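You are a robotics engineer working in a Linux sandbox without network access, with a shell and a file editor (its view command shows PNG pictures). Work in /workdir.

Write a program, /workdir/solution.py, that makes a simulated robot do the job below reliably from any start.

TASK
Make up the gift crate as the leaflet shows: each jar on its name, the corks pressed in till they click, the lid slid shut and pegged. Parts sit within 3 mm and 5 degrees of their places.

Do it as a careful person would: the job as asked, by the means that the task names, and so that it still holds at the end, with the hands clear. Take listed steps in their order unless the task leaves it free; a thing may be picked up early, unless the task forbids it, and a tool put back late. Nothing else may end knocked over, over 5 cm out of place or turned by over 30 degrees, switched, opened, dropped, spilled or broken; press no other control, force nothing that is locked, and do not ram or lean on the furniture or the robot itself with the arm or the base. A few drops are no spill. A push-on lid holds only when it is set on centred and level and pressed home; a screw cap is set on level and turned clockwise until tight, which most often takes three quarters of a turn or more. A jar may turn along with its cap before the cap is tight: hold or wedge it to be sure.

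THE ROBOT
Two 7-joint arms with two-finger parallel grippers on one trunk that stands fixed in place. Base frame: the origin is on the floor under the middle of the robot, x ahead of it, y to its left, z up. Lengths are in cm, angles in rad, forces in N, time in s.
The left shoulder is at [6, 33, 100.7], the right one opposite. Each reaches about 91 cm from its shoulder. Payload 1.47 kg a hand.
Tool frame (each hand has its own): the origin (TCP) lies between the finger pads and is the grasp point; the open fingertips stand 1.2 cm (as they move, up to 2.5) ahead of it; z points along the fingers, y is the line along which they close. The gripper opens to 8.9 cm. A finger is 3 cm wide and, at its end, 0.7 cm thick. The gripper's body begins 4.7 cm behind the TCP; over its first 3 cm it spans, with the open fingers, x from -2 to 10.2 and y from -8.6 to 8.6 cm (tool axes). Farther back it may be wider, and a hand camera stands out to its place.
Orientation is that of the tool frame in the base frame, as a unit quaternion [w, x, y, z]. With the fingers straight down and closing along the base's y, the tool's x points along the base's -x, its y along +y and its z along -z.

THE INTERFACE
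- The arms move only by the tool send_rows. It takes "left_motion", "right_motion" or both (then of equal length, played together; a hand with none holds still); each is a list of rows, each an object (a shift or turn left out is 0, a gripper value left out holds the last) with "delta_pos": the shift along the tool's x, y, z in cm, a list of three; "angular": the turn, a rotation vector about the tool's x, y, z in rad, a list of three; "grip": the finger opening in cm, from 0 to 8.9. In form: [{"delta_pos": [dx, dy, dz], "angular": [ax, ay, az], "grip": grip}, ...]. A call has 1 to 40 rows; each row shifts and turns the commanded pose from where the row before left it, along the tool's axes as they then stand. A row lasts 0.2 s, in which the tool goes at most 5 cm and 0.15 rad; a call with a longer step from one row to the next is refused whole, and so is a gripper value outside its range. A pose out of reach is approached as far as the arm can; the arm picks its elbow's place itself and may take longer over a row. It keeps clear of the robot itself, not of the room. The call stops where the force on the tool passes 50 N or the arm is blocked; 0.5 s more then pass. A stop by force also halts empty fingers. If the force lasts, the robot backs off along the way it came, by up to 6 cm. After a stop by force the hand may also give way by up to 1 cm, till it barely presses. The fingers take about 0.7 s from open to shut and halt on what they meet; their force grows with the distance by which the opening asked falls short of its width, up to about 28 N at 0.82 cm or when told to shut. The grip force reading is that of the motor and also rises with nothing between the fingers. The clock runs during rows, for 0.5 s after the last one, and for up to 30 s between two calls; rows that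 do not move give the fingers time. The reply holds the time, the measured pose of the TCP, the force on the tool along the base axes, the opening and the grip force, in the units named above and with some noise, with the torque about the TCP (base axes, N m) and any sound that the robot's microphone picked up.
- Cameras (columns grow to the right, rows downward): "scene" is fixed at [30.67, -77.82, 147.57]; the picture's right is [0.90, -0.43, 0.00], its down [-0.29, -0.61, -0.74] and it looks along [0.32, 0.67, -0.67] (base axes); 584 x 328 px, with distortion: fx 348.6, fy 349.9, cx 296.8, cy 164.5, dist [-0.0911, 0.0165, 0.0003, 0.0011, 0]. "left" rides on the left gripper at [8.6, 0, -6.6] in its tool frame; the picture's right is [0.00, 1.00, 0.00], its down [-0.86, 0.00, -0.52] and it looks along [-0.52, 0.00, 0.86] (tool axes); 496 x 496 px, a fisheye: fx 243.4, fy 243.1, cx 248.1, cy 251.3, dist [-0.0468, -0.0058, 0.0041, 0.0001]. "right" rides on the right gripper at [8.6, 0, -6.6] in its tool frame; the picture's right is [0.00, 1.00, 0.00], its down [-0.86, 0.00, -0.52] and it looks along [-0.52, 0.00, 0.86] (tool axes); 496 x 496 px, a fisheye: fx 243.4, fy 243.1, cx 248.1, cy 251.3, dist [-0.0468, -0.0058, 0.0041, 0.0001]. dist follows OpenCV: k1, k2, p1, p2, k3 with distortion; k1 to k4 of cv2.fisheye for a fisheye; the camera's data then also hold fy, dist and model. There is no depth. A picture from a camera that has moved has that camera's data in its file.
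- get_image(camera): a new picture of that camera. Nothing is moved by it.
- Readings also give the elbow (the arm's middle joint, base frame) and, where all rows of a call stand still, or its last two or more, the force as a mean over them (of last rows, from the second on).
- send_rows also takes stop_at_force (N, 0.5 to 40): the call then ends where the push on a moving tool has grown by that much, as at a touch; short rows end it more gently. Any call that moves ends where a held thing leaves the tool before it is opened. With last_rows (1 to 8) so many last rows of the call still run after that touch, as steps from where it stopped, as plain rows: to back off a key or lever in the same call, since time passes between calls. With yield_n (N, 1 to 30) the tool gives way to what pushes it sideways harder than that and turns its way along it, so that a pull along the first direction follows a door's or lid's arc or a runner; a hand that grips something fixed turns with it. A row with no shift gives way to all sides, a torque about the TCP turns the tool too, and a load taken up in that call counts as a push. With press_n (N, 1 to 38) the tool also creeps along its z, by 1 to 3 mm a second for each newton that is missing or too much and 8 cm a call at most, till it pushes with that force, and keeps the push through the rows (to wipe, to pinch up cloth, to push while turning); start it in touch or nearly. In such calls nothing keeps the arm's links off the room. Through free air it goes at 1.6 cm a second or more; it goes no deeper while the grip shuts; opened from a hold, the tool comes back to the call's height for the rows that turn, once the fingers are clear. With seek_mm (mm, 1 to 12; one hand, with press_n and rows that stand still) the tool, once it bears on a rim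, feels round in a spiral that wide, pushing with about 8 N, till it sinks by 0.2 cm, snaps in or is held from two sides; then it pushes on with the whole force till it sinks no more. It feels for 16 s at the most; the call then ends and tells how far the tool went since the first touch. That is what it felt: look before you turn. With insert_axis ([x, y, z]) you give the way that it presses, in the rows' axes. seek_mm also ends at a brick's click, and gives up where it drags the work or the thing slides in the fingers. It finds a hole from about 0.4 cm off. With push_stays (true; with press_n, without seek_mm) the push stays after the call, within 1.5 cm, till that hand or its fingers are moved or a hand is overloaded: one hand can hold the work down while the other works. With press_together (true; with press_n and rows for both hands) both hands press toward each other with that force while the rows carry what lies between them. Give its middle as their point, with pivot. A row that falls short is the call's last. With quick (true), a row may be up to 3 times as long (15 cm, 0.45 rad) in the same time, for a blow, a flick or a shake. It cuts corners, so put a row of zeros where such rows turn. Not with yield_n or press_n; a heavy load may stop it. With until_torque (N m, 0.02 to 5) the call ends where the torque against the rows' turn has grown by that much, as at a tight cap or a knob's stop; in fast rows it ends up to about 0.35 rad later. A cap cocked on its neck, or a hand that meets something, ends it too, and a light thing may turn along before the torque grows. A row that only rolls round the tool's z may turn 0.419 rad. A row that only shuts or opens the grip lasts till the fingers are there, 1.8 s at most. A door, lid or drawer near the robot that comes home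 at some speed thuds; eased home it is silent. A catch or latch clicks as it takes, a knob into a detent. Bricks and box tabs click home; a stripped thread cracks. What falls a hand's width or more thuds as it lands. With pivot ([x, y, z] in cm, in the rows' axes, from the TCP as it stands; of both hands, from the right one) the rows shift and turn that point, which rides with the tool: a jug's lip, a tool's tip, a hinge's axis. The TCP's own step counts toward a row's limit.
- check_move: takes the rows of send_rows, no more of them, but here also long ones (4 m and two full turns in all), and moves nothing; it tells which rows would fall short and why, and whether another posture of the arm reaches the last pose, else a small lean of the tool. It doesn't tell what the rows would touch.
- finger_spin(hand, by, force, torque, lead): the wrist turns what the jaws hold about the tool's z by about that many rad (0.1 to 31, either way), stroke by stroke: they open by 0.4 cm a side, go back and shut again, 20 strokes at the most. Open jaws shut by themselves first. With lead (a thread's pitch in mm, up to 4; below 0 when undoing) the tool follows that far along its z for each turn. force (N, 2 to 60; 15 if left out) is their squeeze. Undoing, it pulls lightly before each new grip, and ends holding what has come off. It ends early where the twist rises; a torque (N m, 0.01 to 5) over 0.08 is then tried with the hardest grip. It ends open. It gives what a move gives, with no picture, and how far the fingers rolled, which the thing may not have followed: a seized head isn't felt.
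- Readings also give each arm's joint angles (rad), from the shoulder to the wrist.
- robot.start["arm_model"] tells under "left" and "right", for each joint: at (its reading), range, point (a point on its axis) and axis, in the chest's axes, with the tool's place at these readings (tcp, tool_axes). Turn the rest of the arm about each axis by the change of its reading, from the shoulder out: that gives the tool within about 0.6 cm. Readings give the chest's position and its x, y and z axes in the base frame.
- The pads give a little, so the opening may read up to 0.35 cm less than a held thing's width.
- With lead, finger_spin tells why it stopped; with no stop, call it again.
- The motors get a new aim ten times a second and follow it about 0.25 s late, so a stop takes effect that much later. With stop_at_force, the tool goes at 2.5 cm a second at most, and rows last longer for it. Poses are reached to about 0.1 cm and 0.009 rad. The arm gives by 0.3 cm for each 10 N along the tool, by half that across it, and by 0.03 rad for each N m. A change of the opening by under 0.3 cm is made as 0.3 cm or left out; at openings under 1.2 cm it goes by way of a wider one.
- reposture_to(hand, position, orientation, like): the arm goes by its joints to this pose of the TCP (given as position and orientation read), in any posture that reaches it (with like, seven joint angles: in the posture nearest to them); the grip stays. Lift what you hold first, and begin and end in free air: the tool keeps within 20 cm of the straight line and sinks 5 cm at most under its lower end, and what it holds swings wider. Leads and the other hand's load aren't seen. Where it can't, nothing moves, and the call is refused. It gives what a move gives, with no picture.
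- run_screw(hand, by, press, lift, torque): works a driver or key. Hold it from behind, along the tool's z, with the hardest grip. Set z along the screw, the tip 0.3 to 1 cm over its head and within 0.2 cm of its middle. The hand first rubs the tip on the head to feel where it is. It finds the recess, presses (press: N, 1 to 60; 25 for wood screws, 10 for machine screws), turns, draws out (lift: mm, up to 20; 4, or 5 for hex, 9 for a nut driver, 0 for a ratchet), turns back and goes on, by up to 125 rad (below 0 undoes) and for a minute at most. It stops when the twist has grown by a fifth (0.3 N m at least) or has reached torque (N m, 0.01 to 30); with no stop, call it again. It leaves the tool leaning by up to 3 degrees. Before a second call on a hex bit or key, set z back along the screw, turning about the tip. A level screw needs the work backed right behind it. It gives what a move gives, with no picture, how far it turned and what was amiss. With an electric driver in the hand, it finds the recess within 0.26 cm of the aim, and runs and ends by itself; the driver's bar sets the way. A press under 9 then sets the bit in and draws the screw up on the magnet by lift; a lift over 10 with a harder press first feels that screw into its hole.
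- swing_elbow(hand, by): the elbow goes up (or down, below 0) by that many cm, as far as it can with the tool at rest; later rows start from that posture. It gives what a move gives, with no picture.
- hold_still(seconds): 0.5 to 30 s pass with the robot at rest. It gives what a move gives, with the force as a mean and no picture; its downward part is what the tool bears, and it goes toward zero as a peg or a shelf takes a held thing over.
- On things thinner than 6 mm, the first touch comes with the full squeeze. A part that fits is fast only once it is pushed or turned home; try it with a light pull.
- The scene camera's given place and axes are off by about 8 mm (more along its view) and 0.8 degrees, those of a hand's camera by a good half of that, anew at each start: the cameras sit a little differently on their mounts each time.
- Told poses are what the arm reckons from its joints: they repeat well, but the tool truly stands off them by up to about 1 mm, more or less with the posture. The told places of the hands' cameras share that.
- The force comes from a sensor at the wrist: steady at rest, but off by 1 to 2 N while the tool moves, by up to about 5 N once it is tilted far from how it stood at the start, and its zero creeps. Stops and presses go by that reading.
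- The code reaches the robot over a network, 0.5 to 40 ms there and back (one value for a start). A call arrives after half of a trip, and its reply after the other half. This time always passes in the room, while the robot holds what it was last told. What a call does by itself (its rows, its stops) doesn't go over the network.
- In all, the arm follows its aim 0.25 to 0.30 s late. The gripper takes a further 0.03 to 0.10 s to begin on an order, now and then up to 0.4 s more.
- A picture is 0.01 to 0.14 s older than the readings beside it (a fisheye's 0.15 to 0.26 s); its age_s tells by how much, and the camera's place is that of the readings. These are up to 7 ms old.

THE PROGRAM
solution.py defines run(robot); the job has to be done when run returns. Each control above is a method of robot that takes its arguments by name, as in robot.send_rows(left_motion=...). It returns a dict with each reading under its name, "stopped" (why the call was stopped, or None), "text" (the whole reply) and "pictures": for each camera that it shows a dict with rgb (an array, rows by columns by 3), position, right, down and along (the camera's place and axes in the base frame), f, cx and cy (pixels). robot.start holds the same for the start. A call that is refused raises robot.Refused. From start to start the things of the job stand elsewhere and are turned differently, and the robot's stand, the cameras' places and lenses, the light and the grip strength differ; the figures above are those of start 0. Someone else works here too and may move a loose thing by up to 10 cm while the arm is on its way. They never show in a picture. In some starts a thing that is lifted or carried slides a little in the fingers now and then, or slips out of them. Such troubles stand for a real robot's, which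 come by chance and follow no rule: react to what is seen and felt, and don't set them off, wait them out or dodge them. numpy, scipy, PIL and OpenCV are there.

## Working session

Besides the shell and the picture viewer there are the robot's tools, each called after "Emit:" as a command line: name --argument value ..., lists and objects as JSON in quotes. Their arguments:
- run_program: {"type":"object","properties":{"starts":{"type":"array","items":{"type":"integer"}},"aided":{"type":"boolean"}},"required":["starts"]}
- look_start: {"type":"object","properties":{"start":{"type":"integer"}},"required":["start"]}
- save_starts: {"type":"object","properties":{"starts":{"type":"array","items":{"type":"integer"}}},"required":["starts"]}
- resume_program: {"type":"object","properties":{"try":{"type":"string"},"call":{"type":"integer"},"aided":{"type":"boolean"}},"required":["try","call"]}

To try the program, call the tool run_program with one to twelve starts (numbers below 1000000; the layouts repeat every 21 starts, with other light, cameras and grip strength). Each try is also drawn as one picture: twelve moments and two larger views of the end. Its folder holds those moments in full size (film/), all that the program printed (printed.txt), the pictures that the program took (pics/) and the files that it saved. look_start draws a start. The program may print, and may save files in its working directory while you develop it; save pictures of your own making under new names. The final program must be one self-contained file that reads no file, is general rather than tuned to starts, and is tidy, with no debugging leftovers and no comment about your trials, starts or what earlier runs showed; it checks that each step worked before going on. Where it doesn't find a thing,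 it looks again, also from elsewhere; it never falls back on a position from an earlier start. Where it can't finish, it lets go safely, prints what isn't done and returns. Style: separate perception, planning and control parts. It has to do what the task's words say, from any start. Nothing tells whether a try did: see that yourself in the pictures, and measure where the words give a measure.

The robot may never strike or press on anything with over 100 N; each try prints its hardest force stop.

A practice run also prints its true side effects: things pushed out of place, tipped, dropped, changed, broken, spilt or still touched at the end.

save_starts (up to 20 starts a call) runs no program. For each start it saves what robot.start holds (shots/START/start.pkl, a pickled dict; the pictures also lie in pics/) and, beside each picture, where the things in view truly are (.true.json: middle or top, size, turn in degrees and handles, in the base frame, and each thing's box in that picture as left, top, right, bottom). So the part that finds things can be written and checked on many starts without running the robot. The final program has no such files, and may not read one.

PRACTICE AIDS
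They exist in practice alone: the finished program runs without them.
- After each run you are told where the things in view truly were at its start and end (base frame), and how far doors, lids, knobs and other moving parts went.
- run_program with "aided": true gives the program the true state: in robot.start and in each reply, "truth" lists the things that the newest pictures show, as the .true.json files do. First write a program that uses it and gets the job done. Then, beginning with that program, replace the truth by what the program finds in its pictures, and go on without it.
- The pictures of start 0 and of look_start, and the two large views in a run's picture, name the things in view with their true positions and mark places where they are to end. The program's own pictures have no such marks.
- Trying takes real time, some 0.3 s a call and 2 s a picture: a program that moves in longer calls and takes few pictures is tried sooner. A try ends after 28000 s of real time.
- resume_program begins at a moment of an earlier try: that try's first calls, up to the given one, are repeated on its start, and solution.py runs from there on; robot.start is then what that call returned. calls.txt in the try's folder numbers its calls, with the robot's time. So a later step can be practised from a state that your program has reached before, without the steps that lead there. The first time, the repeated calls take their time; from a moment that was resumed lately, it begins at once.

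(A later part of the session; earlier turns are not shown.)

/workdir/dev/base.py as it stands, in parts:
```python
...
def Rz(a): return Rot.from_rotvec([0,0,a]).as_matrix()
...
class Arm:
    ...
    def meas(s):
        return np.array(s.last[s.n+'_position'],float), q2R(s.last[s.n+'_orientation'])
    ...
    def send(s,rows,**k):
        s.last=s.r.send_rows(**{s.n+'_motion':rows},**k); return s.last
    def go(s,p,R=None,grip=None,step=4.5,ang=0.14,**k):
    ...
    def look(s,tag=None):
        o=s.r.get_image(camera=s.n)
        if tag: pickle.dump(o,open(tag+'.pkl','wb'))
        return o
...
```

Emit:
run_program --starts '[0]' --aided true

```text
start 0: the program ran to its end; ended at 24 s after 28 calls; force stops 0; side effects: none; picture: runs/003_start0/film.png
truly, at the start (base frame, cm): gift crate middle [72.2, -6.0, 77.7], turned -101.0 degrees; long divider middle [53.6, -8.5, 76.2], turned -85.0 degrees; short divider middle [58.5, -25.5, 76.2], turned -6.0 degrees; short divider middle [58.1, -29.8, 76.2], turned -6.0 degrees; short divider middle [57.7, -34.2, 76.2], turned -6.0 degrees; pesto jar middle [78.1, 38.9, 76.6], turned -59.0 degrees; olive jar middle [84.9, 29.3, 76.6], turned -82.0 degrees; pepper jar middle [78.2, 22.2, 76.6], turned -71.0 degrees; honey jar middle [78.7, 13.4, 76.6], turned -77.0 degrees; salt jar middle [71.1, 37.9, 76.1], turned -102.0 degrees; chilli jar middle [68.9, 28.4, 76.1], turned -93.0 degrees; juniper jar middle [69.3, 21.7, 76.1], turned -102.0 degrees; saffron jar middle [66.6, 13.8, 76.1], turned -99.0 degrees; sliding lid middle [76.0, -37.8, 75.0], turned -83.0 degrees; lid peg middle [54.4, -46.2, 76.6], turned -98.0 degrees; lid peg middle [58.3, -46.7, 76.6], turned -98.0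 degrees
truly, at the end (base frame, cm): gift crate middle [67.0, -8.7, 77.7], turned -102.0 degrees; long divider middle [53.6, -8.5, 76.2], turned -85.0 degrees; short divider middle [58.5, -25.5, 76.2], turned -6.0 degrees; short divider middle [58.1, -29.8, 76.2], turned -6.0 degrees; short divider middle [57.7, -34.2, 76.2], turned -6.0 degrees; pesto jar middle [78.1, 38.9, 76.6], turned -59.0 degrees; olive jar middle [84.9, 29.3, 76.6], turned -82.0 degrees; pepper jar middle [78.2, 22.2, 76.6], turned -71.0 degrees; honey jar middle [78.7, 13.4, 76.6], turned -77.0 degrees; salt jar middle [71.1, 37.9, 76.1], turned -102.0 degrees; chilli jar middle [68.9, 28.4, 76.1], turned -93.0 degrees; juniper jar middle [69.3, 21.7, 76.1], turned -102.0 degrees; saffron jar middle [66.6, 13.8, 76.1], turned -99.0 degrees; sliding lid middle [76.0, -37.8, 75.0], turned -83.0 degrees; lid peg middle [54.4, -46.2, 76.6], turned -98.0 degrees; lid peg middle [58.3, -46.7, 76.6], turned -98.0 degrees
right_position: [43.86, -14.8, 106.09]
right_orientation: [0.001, 0.001, 1.0, 0.0]
right_wrist_force: [0.0, 0.1, 0.1]
right_wrist_torque: [-0.01, 0.0, 0.0]
right_grip_width: 8.88
right_grasp_force: 0.1
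right_joint angles: [1.51, -0.356, -0.899, 1.977, -0.281, 1.398, -2.447]
right_elbow: [9.7, -40.4, 129.3]
left joints allow a turn about the tool's z of: [0.873, -6.283]
chest position: [0.01, 0.01, 100.68]
chest axes: [[1.0, 0.0, 0.0], [0.0, 1.0, 0.0], [0.0, 0.0, 1.0]]
dict_keys(['stopped', 'text', 'time_s', 'left_position', 'left_orientation', 'left_wrist_force', 'left_wrist_torque', 'left_grip_width', 'left_grasp_force', 'left_joint angles', 'left_elbow', 'right_position', 'right_orientation', 'right_wrist_force', 'right_wrist_torque', 'right_grip_width', 'right_grasp_force', 'right_joint angles', 'right_elbow', "left joints allow a turn about the tool's z of", 'chest position', 'chest axes', 'truth', 'pictures']) dict_keys([])
right go [ 76.83  -6.   107.53] -> [ 76.82  -6.   107.47] ang err 0.0053 F [-0.2, 0.6, -0.5] g 8.88 None t 3.4
taken
dict_keys(['stopped', 'text', 'taken', 'truth', 'pictures'])
right go [ 86.75  -6.   101.58] -> [ 81.72  -6.08 104.51] ang err 0.0460 F [-0.1, 0.3, 0.1] g 8.88 None t 4.6
right go [ 86.75 -16.    99.58] -> [ 84.   -11.06 101.91] ang err 0.0251 F [0.0, 0.3, -0.3] g 8.88 None t 6.0
right go [86.75  2.   99.58] -> [ 83.94 -10.77 101.85] ang err 0.0231 F [0.0, 0.4, 0.1] g 8.88 None t 6.8
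right go [73.82 -6.   90.86] -> [ 83.75 -10.64 101.74] ang err 0.8875 F [-0.3, 0.3, -0.2] g 8.88 None t 7.5
right go [71.32 -6.   85.01] -> [81.57 -9.94 98.9 ] ang err 0.5956 F [0.2, 0.4, -0.4] g 8.88 None t 8.5
right go [ 71.32 -14.    85.01] -> [ 72.51 -13.62  86.78] ang err 0.0846 F [0.0, 0.2, -0.1] g 8.88 None t 10.1
right go [67.32 -6.   92.01] -> [69.49 -9.37 89.65] ang err 0.0425 F [0.1, -0.2, 0.0] g 8.88 None t 11.2
right go [51.6 -8.  83.4] -> [51.55 -8.05 83.53] ang err 0.0045 F [0.3, 0.4, -0.2] g 8.88 None t 13.3
right go [ 54.6 -30.   85.4] -> [ 54.62 -29.87  85.45] ang err 0.0057 F [0.2, 0.2, 0.0] g 8.88 None t 15.6
right go [ 54.6 -46.   83.4] -> [ 54.65 -45.87  83.38] ang err 0.0057 F [-0.3, 0.1, 0.1] g 8.88 None t 17.8
right go [ 74.6 -42.   85.4] -> [ 74.57 -41.74  85.27] ang err 0.0102 F [0.0, 0.4, -0.5] g 8.88 None t 19.5
left go [58.6 24.  88.4] -> [58.64 24.07 88.29] ang err 0.0000 F [0.2, 0.1, 0.0] g 8.88 None t 22.1
left go [72.6 26.  90.4] -> [72.62 26.09 90.41] ang err 0.0045 F [0.3, 0.1, 0.6] g 8.88 None t 23.5
```

```bash
cd /workdir/runs/003_start0; ls . pics film; head -c 3000 printed.txt; cat calls.txt | cut -c1-300
```

```text
.:
calls.txt
cork.pkl
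crate1.pkl
crate2.pkl
crate3.pkl
film
film.png
jars.pkl
leaf1.pkl
leaf2.pkl
leaf3.pkl
leaf4.pkl
lid.pkl
long.pkl
peg.pkl
pics
printed.txt
short.pkl
solution.py

film:
00_0s.png
01_0s.png
02_6s.png
03_6s.png
04_11s.png
05_11s.png
06_18s.png
07_18s.png
08_24s.png
09_24s.png
10_24s.png
11_24s.png

pics:
000_left.json
000_left.png
000_right.json
000_right.png
000_scene.json
000_scene.png
003_right.json
003_right.png
005_right.json
005_right.png
008_right.json
008_right.png
010_right.json
010_right.png
012_right.json
012_right.png
014_right.json
014_right.png
016_right.json
016_right.png
020_right.json
020_right.png
022_right.json
022_right.png
025_right.json
025_right.png
027_right.json
027_right.png
029_left.json
029_left.png
032_left.json
032_left.png
/workdir/runs/003_start0 True
left go [ 45  35 105] -> [ 44.96  35.06 105.  ] ang err 0.0028 F [0.1, -0.3, -0.1] g 8.88 None t 1.2
time_s: 1.2
left_position: [44.96, 35.06, 105.0]
left_orientation: [0.0, 0.001, 1.0, -0.001]
left_wrist_force: [0.1, -0.3, -0.1]
left_wrist_torque: [0.04, 0.02, 0.0]
left_grip_width: 8.88
left_grasp_force: 0.1
left_joint angles: [1.04, -0.524, -0.866, 2.093, -0.394, 1.419, -2.836]
left_elbow: [3.5, 45.09, 127.8]
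right_position: [43.86, -14.8, 106.09]
right_orientation: [0.001, 0.001, 1.0, 0.0]
right_wrist_force: [0.0, 0.1, 0.1]
right_wrist_torque: [-0.01, 0.0, 0.0]
right_grip_width: 8.88
right_grasp_force: 0.1
right_joint angles: [1.51, -0.356, -0.899, 1.977, -0.281, 1.398, -2.447]
right_elbow: [9.7, -40.4, 129.3]
left joints allow a turn about the tool's z of: [0.873, -6.283]
chest position: [0.01, 0.01, 100.68]
chest axes: [[1.0, 0.0, 0.0], [0.0, 1.0, 0.0], [0.0, 0.0, 1.0]]
dict_keys(['stopped', 'text', 'time_s', 'left_position', 'left_orientation', 'left_wrist_force', 'left_wrist_torque', 'left_grip_width', 'left_grasp_force', 'left_joint angles', 'left_elbow', 'right_position', 'right_orientation', 'right_wrist_force', 'right_wrist_torque', 'right_grip_width', 'right_grasp_force', 'right_joint angles', 'right_elbow', "left joints allow a turn about the tool's z of", 'chest position', 'chest axes', 'truth', 'pictures']) dict_keys([])
right go [ 76.83  -6.   107.53] -> [ 76.82  -6.   107.47] ang err 0.0053 F [-0.2, 0.6, -0.5] g 8.88 None t 3.4
taken
dict_keys(['stopped', 'text', 'taken', 'truth', 'pictures'])
right go [ 86.75  -6.   101.58] -> [ 81.72  -6.08 104.51] ang err 0.0460 F [-0.1, 0.3, 0.1] g 8.88 None t 4.6
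right go [ 86.75 -16.    99.58] -> [ 84.   -11.06 101.91] ang err 0.0251 F [0.0, 0.3, -0.3] g 8.88 None t 6.0
right go [86.75  2.   99.58] -> [ 83.94 -10.77 101.85] ang err 0.0231 F [0.0, 0.4, 0.1] g 8.88 None t 6.8
right go [73.82 -6.   90.86] -> [ 83.75 -10.64 101.74] ang err 0.8875 F [-0.3, 0.3, -0.2] g 8.88 None t 7.5
right go [71.32 -6.   85.01] -> [81.57 -9.94 98.9 ] ang err 0.5956 F [0.2, 0.4, -0.4] g 8.88 None t 8.5
right go [ 71.32 -14.    85.01] -> [ 72.51 -13.62  86.78] ang err 0.0846 F [0.0, 0.2, -0.1] g 8.88 None t 10.1
right go [67.32 -6.   92.01] -> [69.49 -9.37 89.65] ang err 0.0425 F [0.1, -0.2, 0.0] g 8.88 None t 11.2
right go [51.6 -8.  83.4] -> [51.55 -8.05 83.53] ang err 0.0045 F [0.3, 0.4, -0.2] g 8.88 None t 13.3
right go [ 54.6 -30.   85.4] -> [ 54.62 -29.87  85.45] ang err 0.0057 F [0.2, 0.2, 0.0] g 8.88 None t 15.6
right go [ 54.6 -46.   83.4] -> [ 54.65 -45.87  83.38] ang err 0.0057 F [-0.3, 0.1, 0.1] g 8.88 None t 17.8
right go [ 74.6 -42.   85.4] -> [ 74.57 -41.74  85.27] ang err 0.0102 F [0.0, 0.4, -0.5] g 8.88 None t 19.5
left go [58.6 24.  88.4] -> [58.64 24.07 88.29] ang err 0.0000 F [0.2, 0.1, 0.0] g 8.88 None t 22.1
left go [72.6 26.  90.4] -> [72.62 26.09 90.41] ang err 0.0045 F [0.3, 0.1, 0.6] g 8.88 None t 23.5
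1 1.2 s send_rows
2 3.4 s send_rows
3 3.4 s get_image
4 4.6 s send_rows
5 4.7 s get_image
6 6.0 s send_rows
7 6.0 s get_image
8 6.8 s send_rows
9 6.8 s get_image
10 7.5 s send_rows
11 7.6 s get_image
12 8.5 s send_rows
13 8.5 s get_image
14 10.1 s send_rows
15 10.1 s get_image
16 11.2 s send_rows
17 13.3 s send_rows
18 13.3 s get_image
19 15.6 s send_rows
20 15.7 s get_image
21 17.8 s send_rows
22 17.8 s get_image
23 19.5 s send_rows
24 19.5 s get_image
25 22.1 s send_rows
26 22.2 s get_image
27 23.5 s send_rows
28 23.5 s get_image
```

View /workdir/runs/003_start0/film.png

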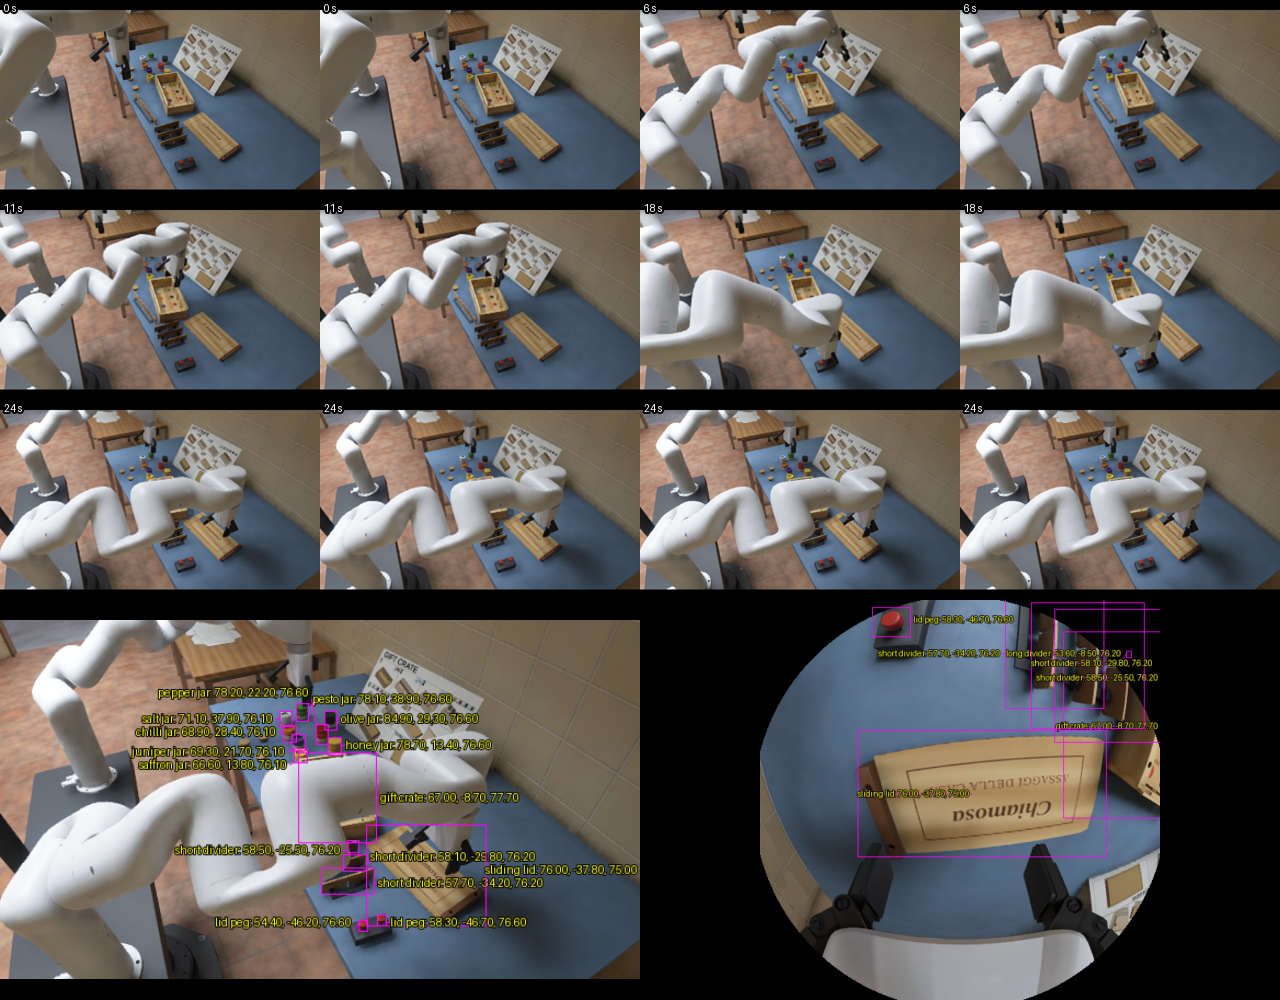

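```bash
cd /workdir; cat > dev/show.py <<'EOF'
import sys,cv2,numpy as np,glob
# usage: show.py out scale cols rot files...
out,scale,cols,rot=sys.argv[1],float(sys.argv[2]),int(sys.argv[3]),int(sys.argv[4])
ims=[]
for f in sys.argv[5:]:
    im=cv2.imread(f)
    if rot: im=im[::-1,::-1].copy()
    im=cv2.resize(im,None,fx=scale,fy=scale,interpolation=cv2.INTER_CUBIC)
    cv2.putText(im,f.split('/')[-1][:-4],(5,18),0,0.6,(0,255,255),2); ims.append(im)
H=max(i.shape[0] for i in ims);W=max(i.shape[1] for i in ims)
ims=[cv2.copyMakeBorder(i,0,H-i.shape[0],0,W-i.shape[1],0) for i in ims]
while len(ims)%cols: ims.append(ims[0]*0)
cv2.imwrite(out,np.vstack([np.hstack(ims[j:j+cols]) for j in range(0,len(ims),cols)]))
EOF
P=runs/003_start0/pics; python3 dev/show.py v/a.png 1.5 2 1 $P/003_right.png $P/005_right.png $P/014_right.png $P/016_right.png;  python3 dev/show.py v/b.png 1.3 3 1 $P/020_right.png $P/022_right.png $P/025_right.png $P/027_right.png $P/029_left.png $P/032_left.png
```

```text
(no output)
```

View /workdir/v/a.png

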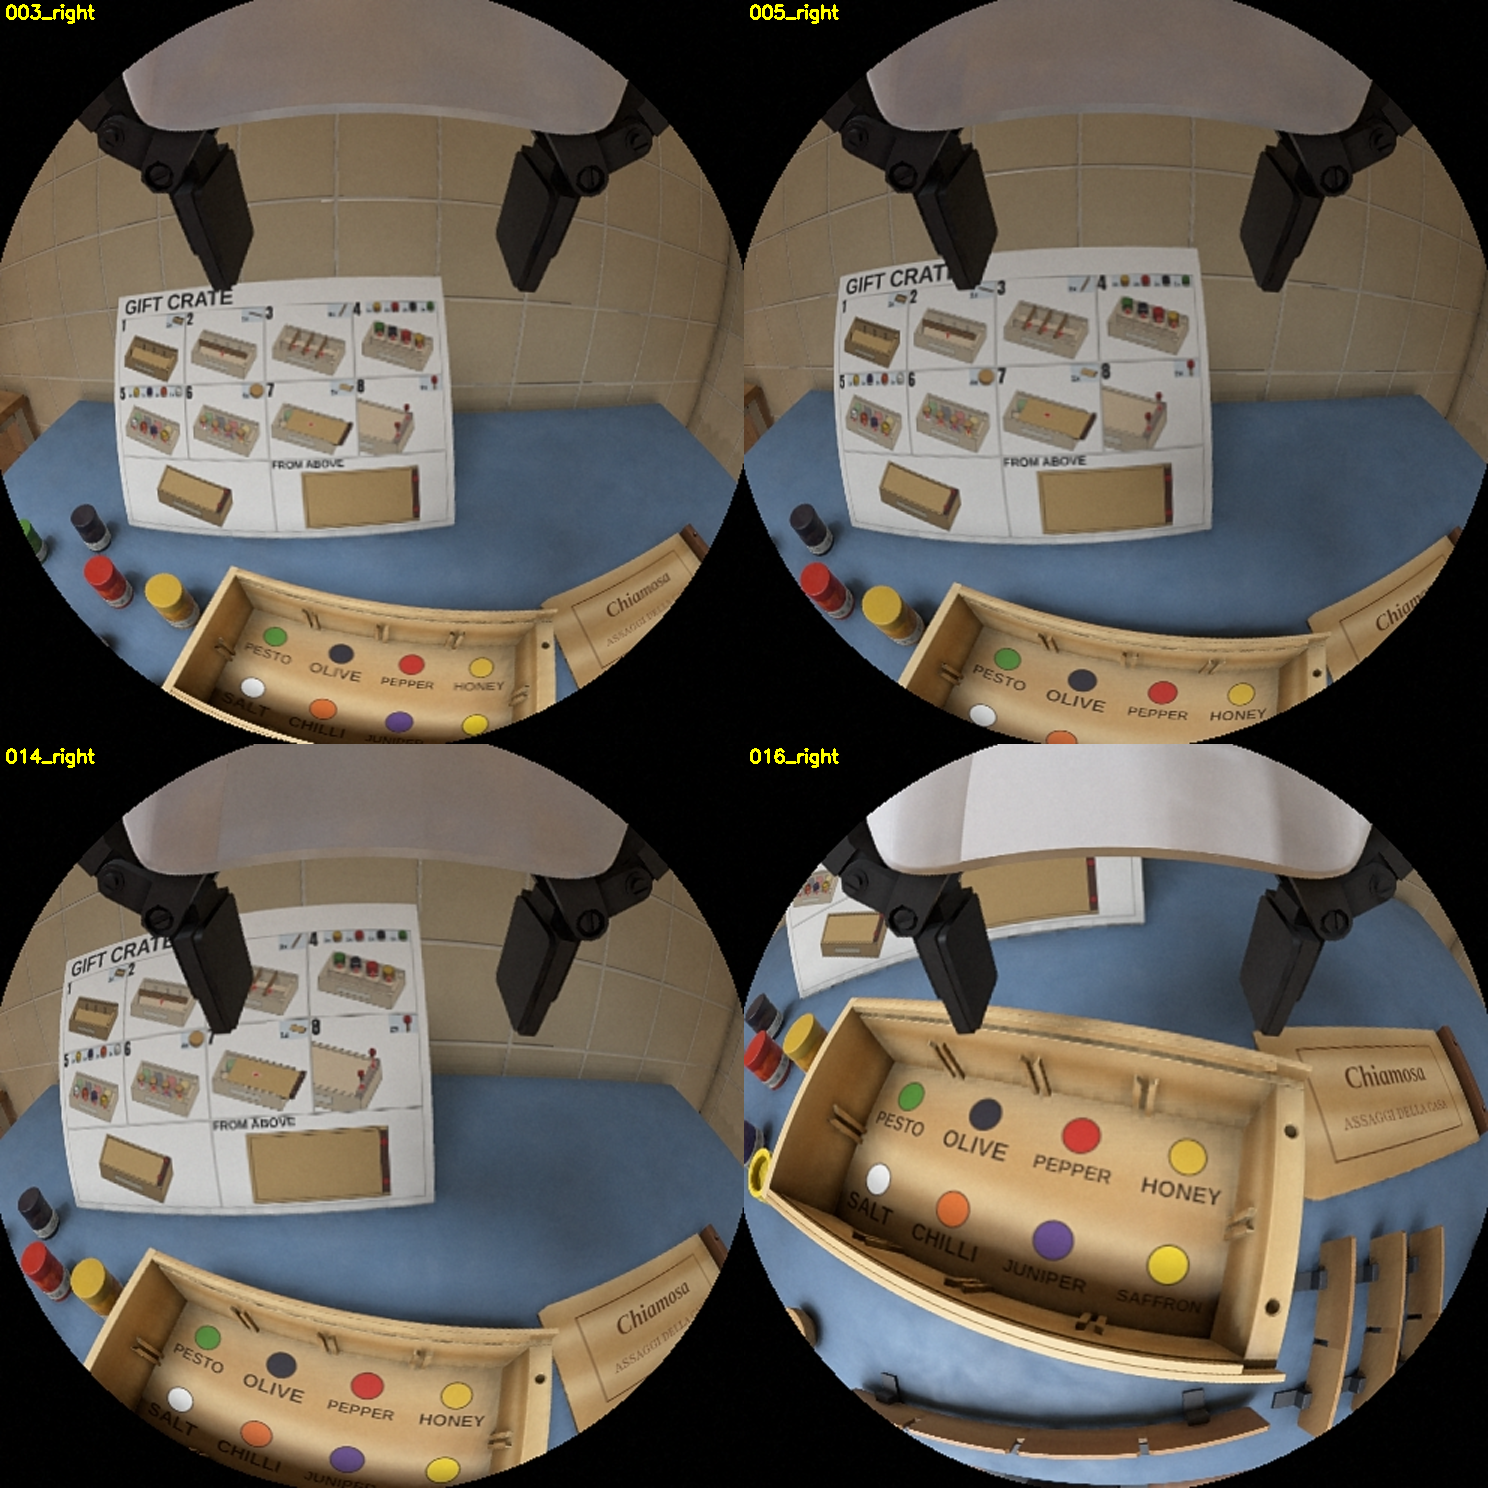

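View /workdir/v/b.png

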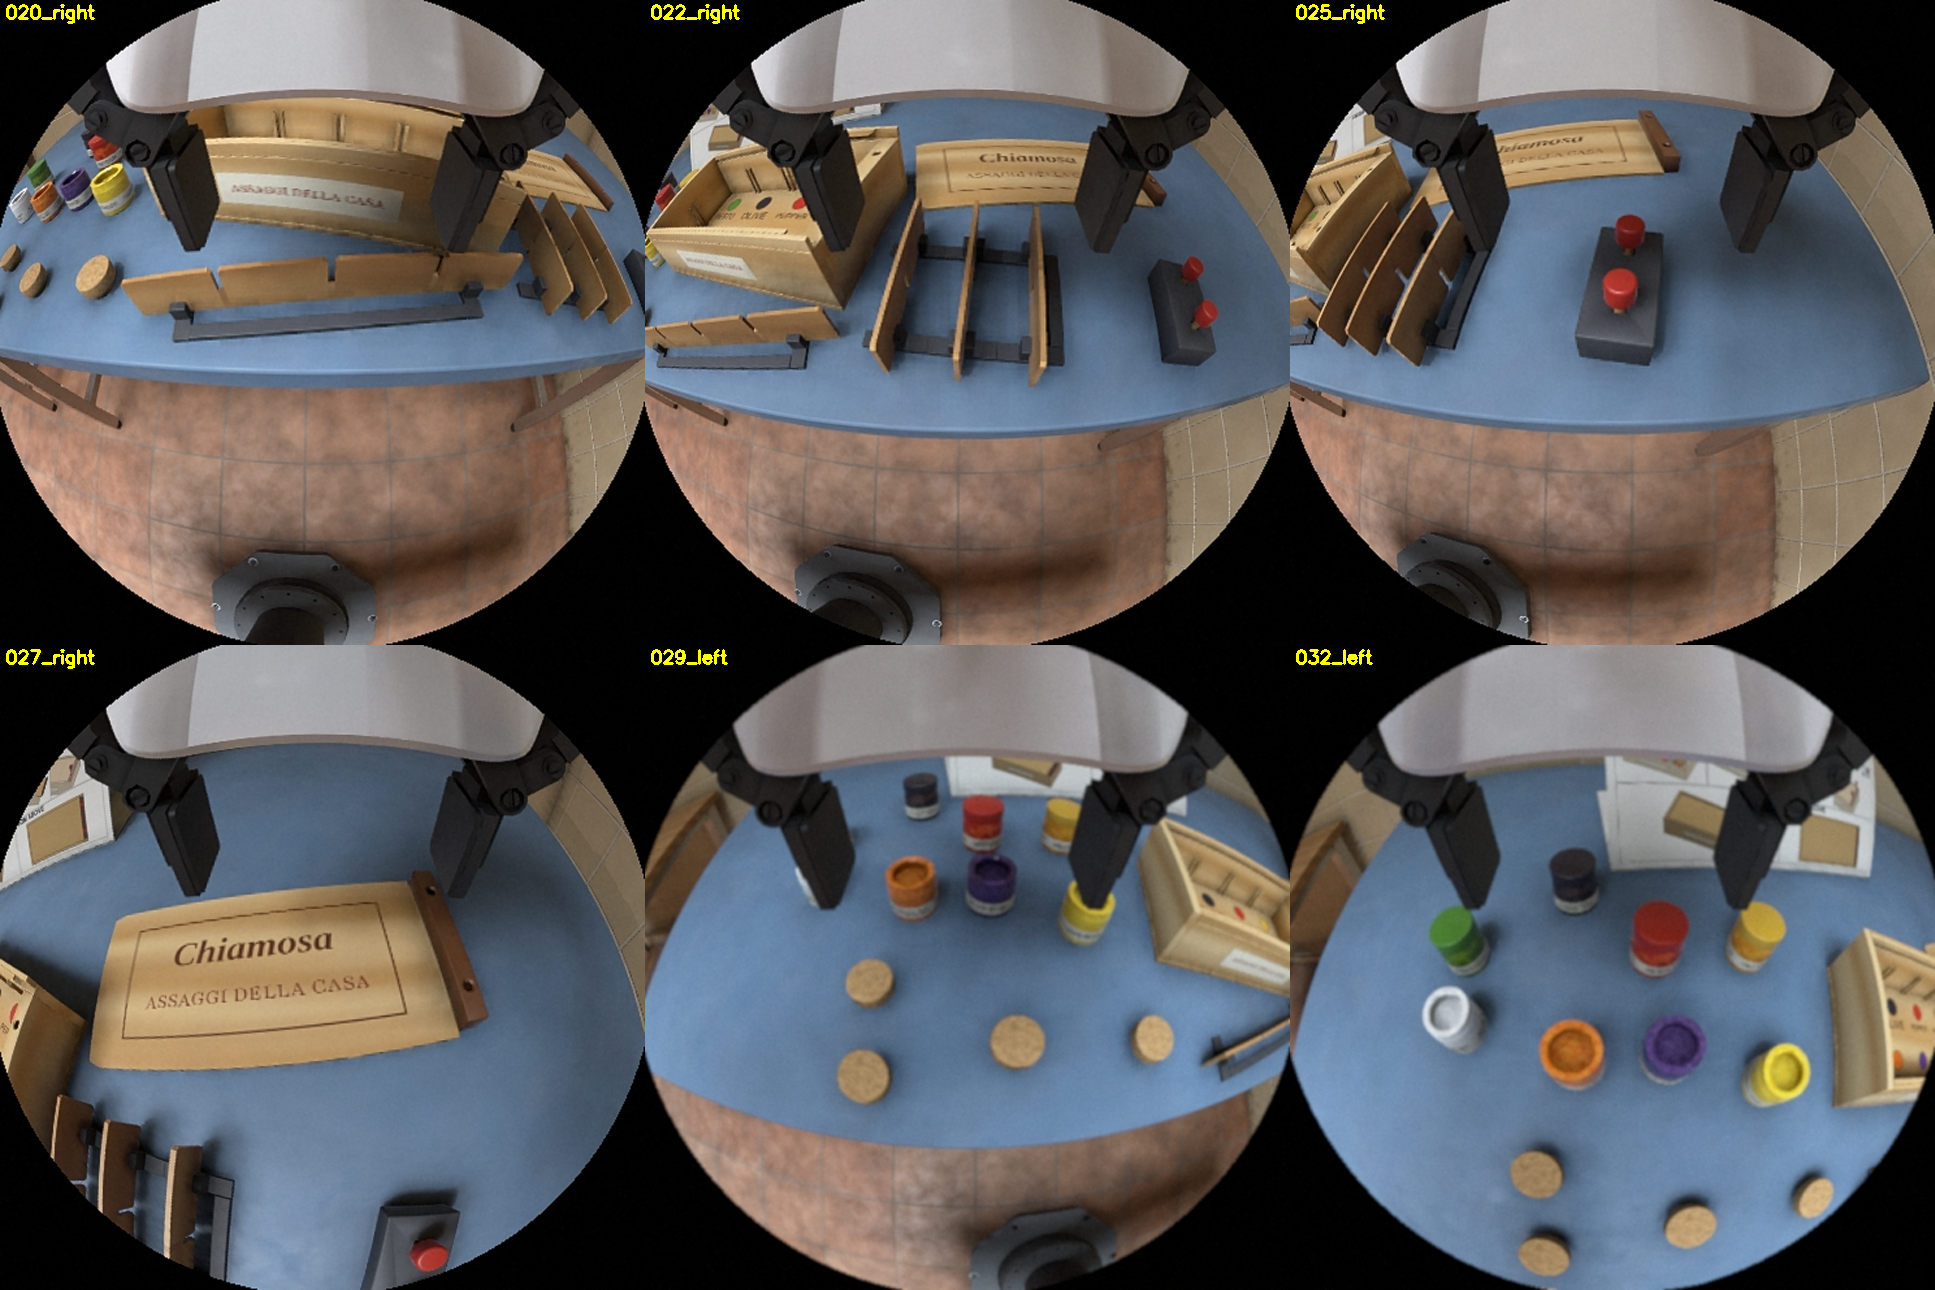

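```bash
cd /workdir
cat >> dev/base.py <<'EOF'
SH={'left':np.array([6,33,100.7]),'right':np.array([6,-33,100.7])}
def ori(psi,lean=0,az=0):
    a=np.radians(az); ax=np.array([np.sin(a),-np.cos(a),0])
    return Rot.from_rotvec(ax*np.radians(lean)).as_matrix()@Rz(np.radians(psi))@np.diag([1.,-1,-1])
def need(n,p,R):
    w=np.array(p)-24.7*R[:,2]-SH[n]; a=w@R[:,2]; r=np.linalg.norm(w-a*R[:,2])
    return np.hypot(a,r-7.6)
def view(A,tag,target,dist,psi,lean=0,az=0,off=(0,0),fmin=84.5):
    R=ori(psi,lean,az)
    d=R@np.array([-0.52+0.86*off[0],off[1],0.86+0.52*off[0]]); d/=np.linalg.norm(d)
    c=np.array(target)-d*dist; p=c-R@np.array([8.6,0,-6.6])
    n=need(A.n,p,R)
    if n>63.3 or p[2]<fmin: print('skip',tag,p,n); return
    A.go(p,R); A.send([{}]*2); o=A.look(tag); print(tag,'need %.1f'%n,A.last[A.n+'_joint angles'],A.meas()[0]-p)
    return o
def tr(o,name): return [t for t in o['truth'] if t['name']==name] if isinstance(o['truth'],list) else [t for t in o['truth']['things'] if t['name']==name]
EOF
cat > solution.py <<'EOF'
exec(open('/workdir/dev/base.py').read())
def run(robot):
    L=Arm(robot,'left'); R=Arm(robot,'right')
    L.go([42,38,105],ori(-90)); L.go([42,38,105],ori(0))
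    R.go([50,-20,100],ori(90)); R.go([60,-15,95],ori(0,10,0))
    R.go([66,-8,87],ori(0,15,20)); R.send([{}]*3); o=R.look('c0')
    c=np.array(tr(o,'gift crate')[0]['centre']); print(c); c[2]=76
    k=0
    for psi,lean,az,dist,dy in [(0,25,10,22,0),(0,31,0,18,0),(0,31,0,18,6),(0,31,0,18,-6),(0,10,10,20,0),(0,45,0,20,0),(45,25,20,21,0),(90,20,30,21,0),(90,25,70,19,3),(90,15,40,19,-7),(135,10,20,21,0),(175,5,20,21,0),(90,20,30,24,0),(0,25,10,24,0),(-45,25,20,21,0),(-90,20,20,21,0),(-90,15,-20,19,-7),(-45,20,20,22,0),(0,20,20,22,0)]:
        k+=1
        view(R,'c%d'%k,c+[0,dy,0],dist,psi,lean,az)
    # leaflet
    R.go([66,-8,100],ori(0,40,10))
    for k,(p,l,a) in enumerate([([84,-8,101],55,10),([84,-2,101],62,20),([84,-8,96],70,10)]):
        print(need('right',p,ori(0,l,a)))
        R.go(p,ori(0,l,a)); R.send([{}]*2); R.look('leaf%d'%k)
    R.go([66,-12,100],ori(0,30,10))
EOF
```

```text
(no output)
```

Emit:
run_program --starts '[0]' --aided true

```text
start 0: the program ran to its end; ended at 66 s after 66 calls; force stops 0; side effects: none; picture: runs/004_start0/film.png
truly, at the start (base frame, cm): gift crate middle [72.2, -6.0, 77.7], turned -101.0 degrees; long divider middle [53.6, -8.5, 76.2], turned -85.0 degrees; short divider middle [58.5, -25.5, 76.2], turned -6.0 degrees; short divider middle [58.1, -29.8, 76.2], turned -6.0 degrees; short divider middle [57.7, -34.2, 76.2], turned -6.0 degrees; pesto jar middle [78.1, 38.9, 76.6], turned -59.0 degrees; olive jar middle [84.9, 29.3, 76.6], turned -82.0 degrees; pepper jar middle [78.2, 22.2, 76.6], turned -71.0 degrees; honey jar middle [78.7, 13.4, 76.6], turned -77.0 degrees; salt jar middle [71.1, 37.9, 76.1], turned -102.0 degrees; chilli jar middle [68.9, 28.4, 76.1], turned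 -93.0 degrees; juniper jar middle [69.3, 21.7, 76.1], turned -102.0 degrees; saffron jar middle [66.6, 13.8, 76.1], turned -99.0 degrees; sliding lid middle [76.0, -37.8, 75.0], turned -83.0 degrees; lid peg middle [54.4, -46.2, 76.6], turned -98.0 degrees; lid peg middle [58.3, -46.7, 76.6], turned -98.0 degrees
truly, at the end (base frame, cm): gift crate middle [72.2, -6.0, 77.7], turned -101.0 degrees; long divider middle [53.6, -8.5, 76.2], turned -85.0 degrees; short divider middle [58.5, -25.5, 76.2], turned -6.0 degrees; short divider middle [58.1, -29.8, 76.2], turned -6.0 degrees; short divider middle [57.7, -34.2, 76.2], turned -6.0 degrees; pesto jar middle [78.1, 38.9, 76.6], turned -59.0 degrees; olive jar middle [84.9, 29.3, 76.6], turned -82.0 degrees; pepper jar middle [78.2, 22.2, 76.6], turned -71.0 degrees; honey jar middle [78.7, 13.4, 76.6], turned -77.0 degrees; salt jar middle [71.1, 37.9, 76.1], turned -102.0 degrees; chilli jar middle [68.9, 28.4, 76.1], turned -93.0 degrees; juniper jar middle [69.3, 21.7, 76.1], turned -102.0 degrees; saffron jar middle [66.6, 13.8, 76.1], turned -99.0 degrees; sliding lid middle [76.0, -37.8, 75.0], turned -83.0 degrees; lid peg middle [54.4, -46.2, 76.6], turned -98.0 degrees; lid peg middle [58.3, -46.7, 76.6], turned -98.0 degrees
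1.548, 0.33, 0.742, -1.508] [-0.01430491  0.02327359 -0.02457912]
right go [68.76 -5.07 87.03] -> [68.78 -5.   86.92] ang err 0.0056 F [-0.1, 0.6, -0.3] g 8.88 None t 31.9
c11 need 57.7 [0.48, 0.719, -0.082, 1.346, 0.058, 0.909, -1.967] [ 0.0538673   0.02815727 -0.11134969]
right go [69.02 -6.14 87.15] -> [69.04 -6.08 87.11] ang err 0.0039 F [-0.3, -0.4, 0.1] g 8.88 None t 34.6
c12 need 59.7 [0.384, 0.784, 0.03, 1.203, -0.024, 1.072, -2.637] [ 0.01107003  0.04878898 -0.0681281 ]
right go [67.97 -4.62 89.75] -> [67.96 -4.52 89.76] ang err 0.0091 F [0.2, -0.1, -0.1] g 8.88 None t 38.4
c13 need 53.5 [0.602, 0.565, -0.22, 1.597, 0.25, 0.658, -1.306] [-0.0220141   0.04296466 -0.05995685]
right go [69.87 -7.08 90.22] -> [69.85 -6.98 90.16] ang err 0.0061 F [-0.2, 0.4, -0.1] g 8.88 None t 42.3
c14 need 52.6 [0.925, 0.641, -0.628, 1.634, 0.435, 0.578, 0.155] [-0.01034377  0.08400897 -0.07079572]
right go [69.2  -9.28 86.71] -> [69.21 -9.29 86.65] ang err 0.0057 F [-0.1, 0.2, 0.0] g 8.88 None t 45.0
c15 need 50.4 [0.935, 0.668, -0.667, 1.714, 0.73, 0.531, 0.677] [-0.00233047  0.0163704  -0.07974338]
right go [68.59 -9.58 86.42] -> [68.58 -9.47 86.35] ang err 0.0018 F [0.4, 0.0, -0.1] g 8.88 None t 47.7
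c16 need 51.6 [1.018, 0.744, -0.813, 1.655, 0.796, 0.698, 1.452] [-0.01954979  0.04990252 -0.06960537]
right go [ 69.84 -13.37  85.44] -> [ 69.71 -13.26  85.31] ang err 0.0039 F [-0.6, 0.7, 0.2] g 8.88 None t 49.8
c17 need 54.8 [1.005, 0.885, -0.918, 1.501, 0.653, 0.887, 1.56] [-0.06737311  0.03104158 -0.07875526]
right go [70.17 -9.42 87.89] -> [70.2  -9.34 87.86] ang err 0.0058 F [0.1, 0.3, 0.1] g 8.88 None t 52.5
c18 need 53.4 [0.888, 0.709, -0.679, 1.574, 0.635, 0.709, 0.764] [ 0.01801447  0.0524816  -0.08107779]
right go [70.91 -7.48 88.38] -> [70.88 -7.38 88.26] ang err 0.0074 F [-0.1, 0.0, -0.2] g 8.88 None t 55.2
c19 need 54.8 [0.794, 0.703, -0.543, 1.508, 0.504, 0.707, 0.086] [-0.02561706  0.06412808 -0.13329079]
right go [ 66  -8 100] -> [66.   -7.98 99.89] ang err 0.0039 F [-0.7, 0.2, -0.2] g 8.88 None t 57.4
58.05539021454061
right go [ 84  -8 101] -> [ 84.04  -7.91 100.87] ang err 0.0083 F [0.1, 0.3, 0.3] g 8.88 None t 58.9
58.79253826699933
right go [ 84  -2 101] -> [ 84.09  -2.1  100.98] ang err 0.0035 F [-0.1, 0.2, 0.4] g 8.88 None t 60.8
56.20942885483774
right go [84 -8 96] -> [83.97 -7.97 95.82] ang err 0.0078 F [0.1, 0.1, -0.4] g 8.88 None t 62.9
right go [ 66 -12 100] -> [ 66.09 -11.88  99.95] ang err 0.0064 F [-0.1, 0.3, 0.1] g 8.88 None t 66.3
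```

```bash
cd /workdir; grep -E "need|skip" runs/004_start0/printed.txt | cut -c1-140; python3 - <<'EOF'
import pickle,cv2,glob,os
for f in glob.glob('runs/004_start0/*.pkl'):
    o=pickle.load(open(f,'rb')); cv2.imwrite(f[:-4]+'.png',o['pictures']['right']['rgb'][...,::-1])
EOF
P=runs/004_start0; python3 dev/show.py v/a.png 2 2 0 $P/leaf0.png $P/leaf2.png $P/c2.png $P/c10.png
```

```text
c1 need 52.1 [1.049, 0.737, -0.785, 1.637, 0.663, 0.59, 0.023] [-0.00184527  0.04182944 -0.07898508]
skip c2 [68.27765943 -6.         83.9132988 ] 49.67460545841683
skip c3 [68.27765943  0.         83.9132988 ] 52.6956014948062
skip c4 [ 68.27765943 -12.          83.9132988 ] 47.14469274738733
c5 need 60.3 [0.792, 0.956, -0.707, 1.129, 0.607, 1.079, 0.124] [-0.01451651  0.03159754 -0.06389042]
c6 need 44.4 [1.257, 0.771, -0.757, 1.981, 0.717, -0.056, 0.084] [-0.00132313  0.         -0.05126916]
c7 need 51.6 [0.78, 0.616, -0.426, 1.695, 0.424, 0.464, -0.646] [-0.00584126  0.00715586 -0.06291047]
c8 need 53.4 [0.572, 0.613, -0.208, 1.6, 0.279, 0.609, -1.351] [ 0.0370518   0.04280316 -0.02213001]
c9 need 56.5 [0.326, 0.742, -0.01, 1.41, 0.506, 0.773, -1.58] [-0.00679624  0.00672754 -0.1127989 ]
c10 need 54.4 [0.422, 0.646, -0.192, 1.548, 0.33, 0.742, -1.508] [-0.01430491  0.02327359 -0.02457912]
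c11 need 57.7 [0.48, 0.719, -0.082, 1.346, 0.058, 0.909, -1.967] [ 0.0538673   0.02815727 -0.11134969]
c12 need 59.7 [0.384, 0.784, 0.03, 1.203, -0.024, 1.072, -2.637] [ 0.01107003  0.04878898 -0.0681281 ]
c13 need 53.5 [0.602, 0.565, -0.22, 1.597, 0.25, 0.658, -1.306] [-0.0220141   0.04296466 -0.05995685]
c14 need 52.6 [0.925, 0.641, -0.628, 1.634, 0.435, 0.578, 0.155] [-0.01034377  0.08400897 -0.07079572]
c15 need 50.4 [0.935, 0.668, -0.667, 1.714, 0.73, 0.531, 0.677] [-0.00233047  0.0163704  -0.07974338]
c16 need 51.6 [1.018, 0.744, -0.813, 1.655, 0.796, 0.698, 1.452] [-0.01954979  0.04990252 -0.06960537]
c17 need 54.8 [1.005, 0.885, -0.918, 1.501, 0.653, 0.887, 1.56] [-0.06737311  0.03104158 -0.07875526]
c18 need 53.4 [0.888, 0.709, -0.679, 1.574, 0.635, 0.709, 0.764] [ 0.01801447  0.0524816  -0.08107779]
c19 need 54.8 [0.794, 0.703, -0.543, 1.508, 0.504, 0.707, 0.086] [-0.02561706  0.06412808 -0.13329079][ WARN:0@0.035] global loadsave.cpp:275 findDecoder imread_('runs/004_start0/c2.png'): can't open/read file: check file path/integrity
Traceback (most recent call last):
  File "/workdir/dev/show.py", line 8, in <module>
    im=cv2.resize(im,None,fx=scale,fy=scale,interpolation=cv2.INTER_CUBIC)
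cv2.error: OpenCV(4.12.0) /io/opencv/modules/imgproc/src/resize.cpp:4208: error: (-215:Assertion failed) !ssize.empty() in function 'resize'
```

View /workdir/v/a.png

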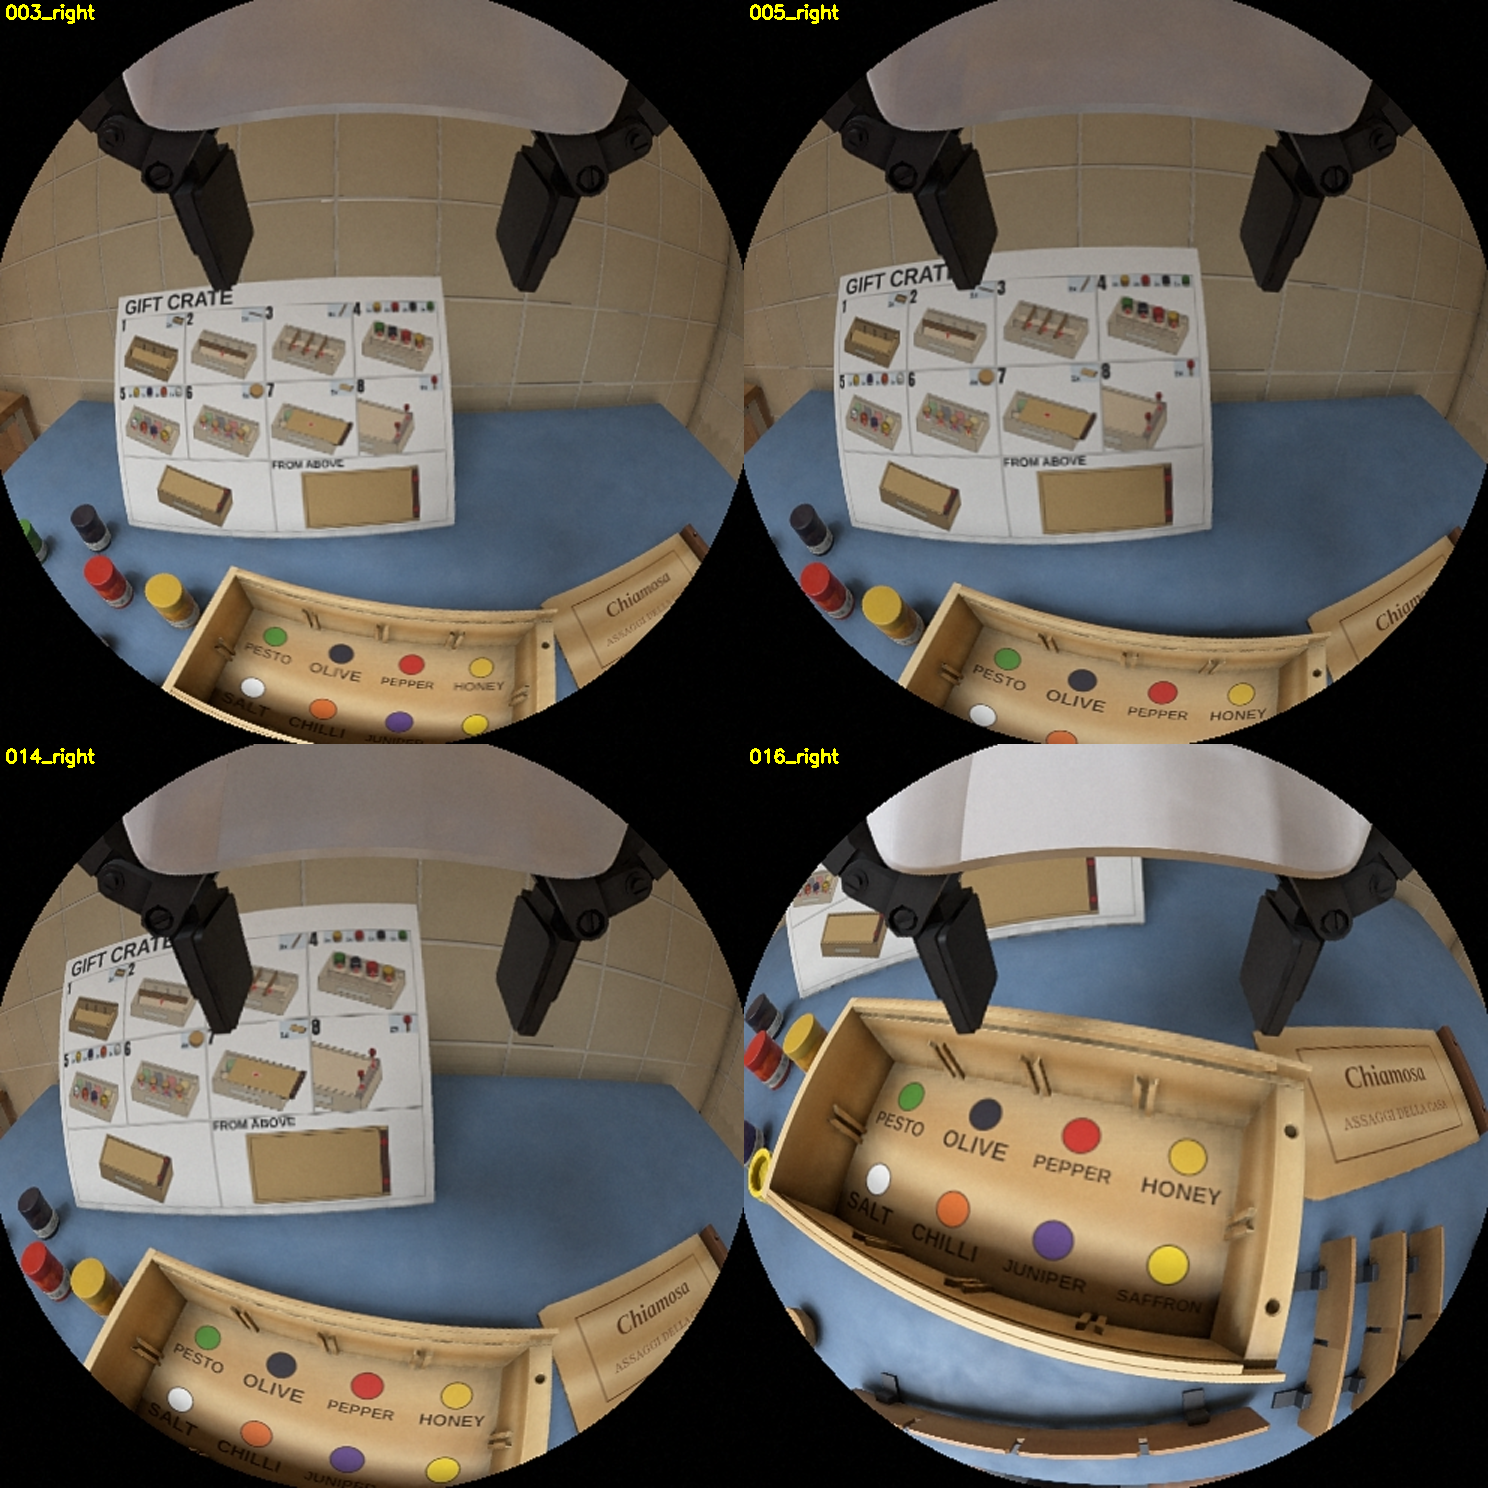

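```bash
cd /workdir; P=runs/004_start0; python3 dev/show.py v/a.png 1.6 2 0 $P/leaf0.png $P/leaf2.png $P/c1.png $P/c10.png
```

```text
(no output)
```

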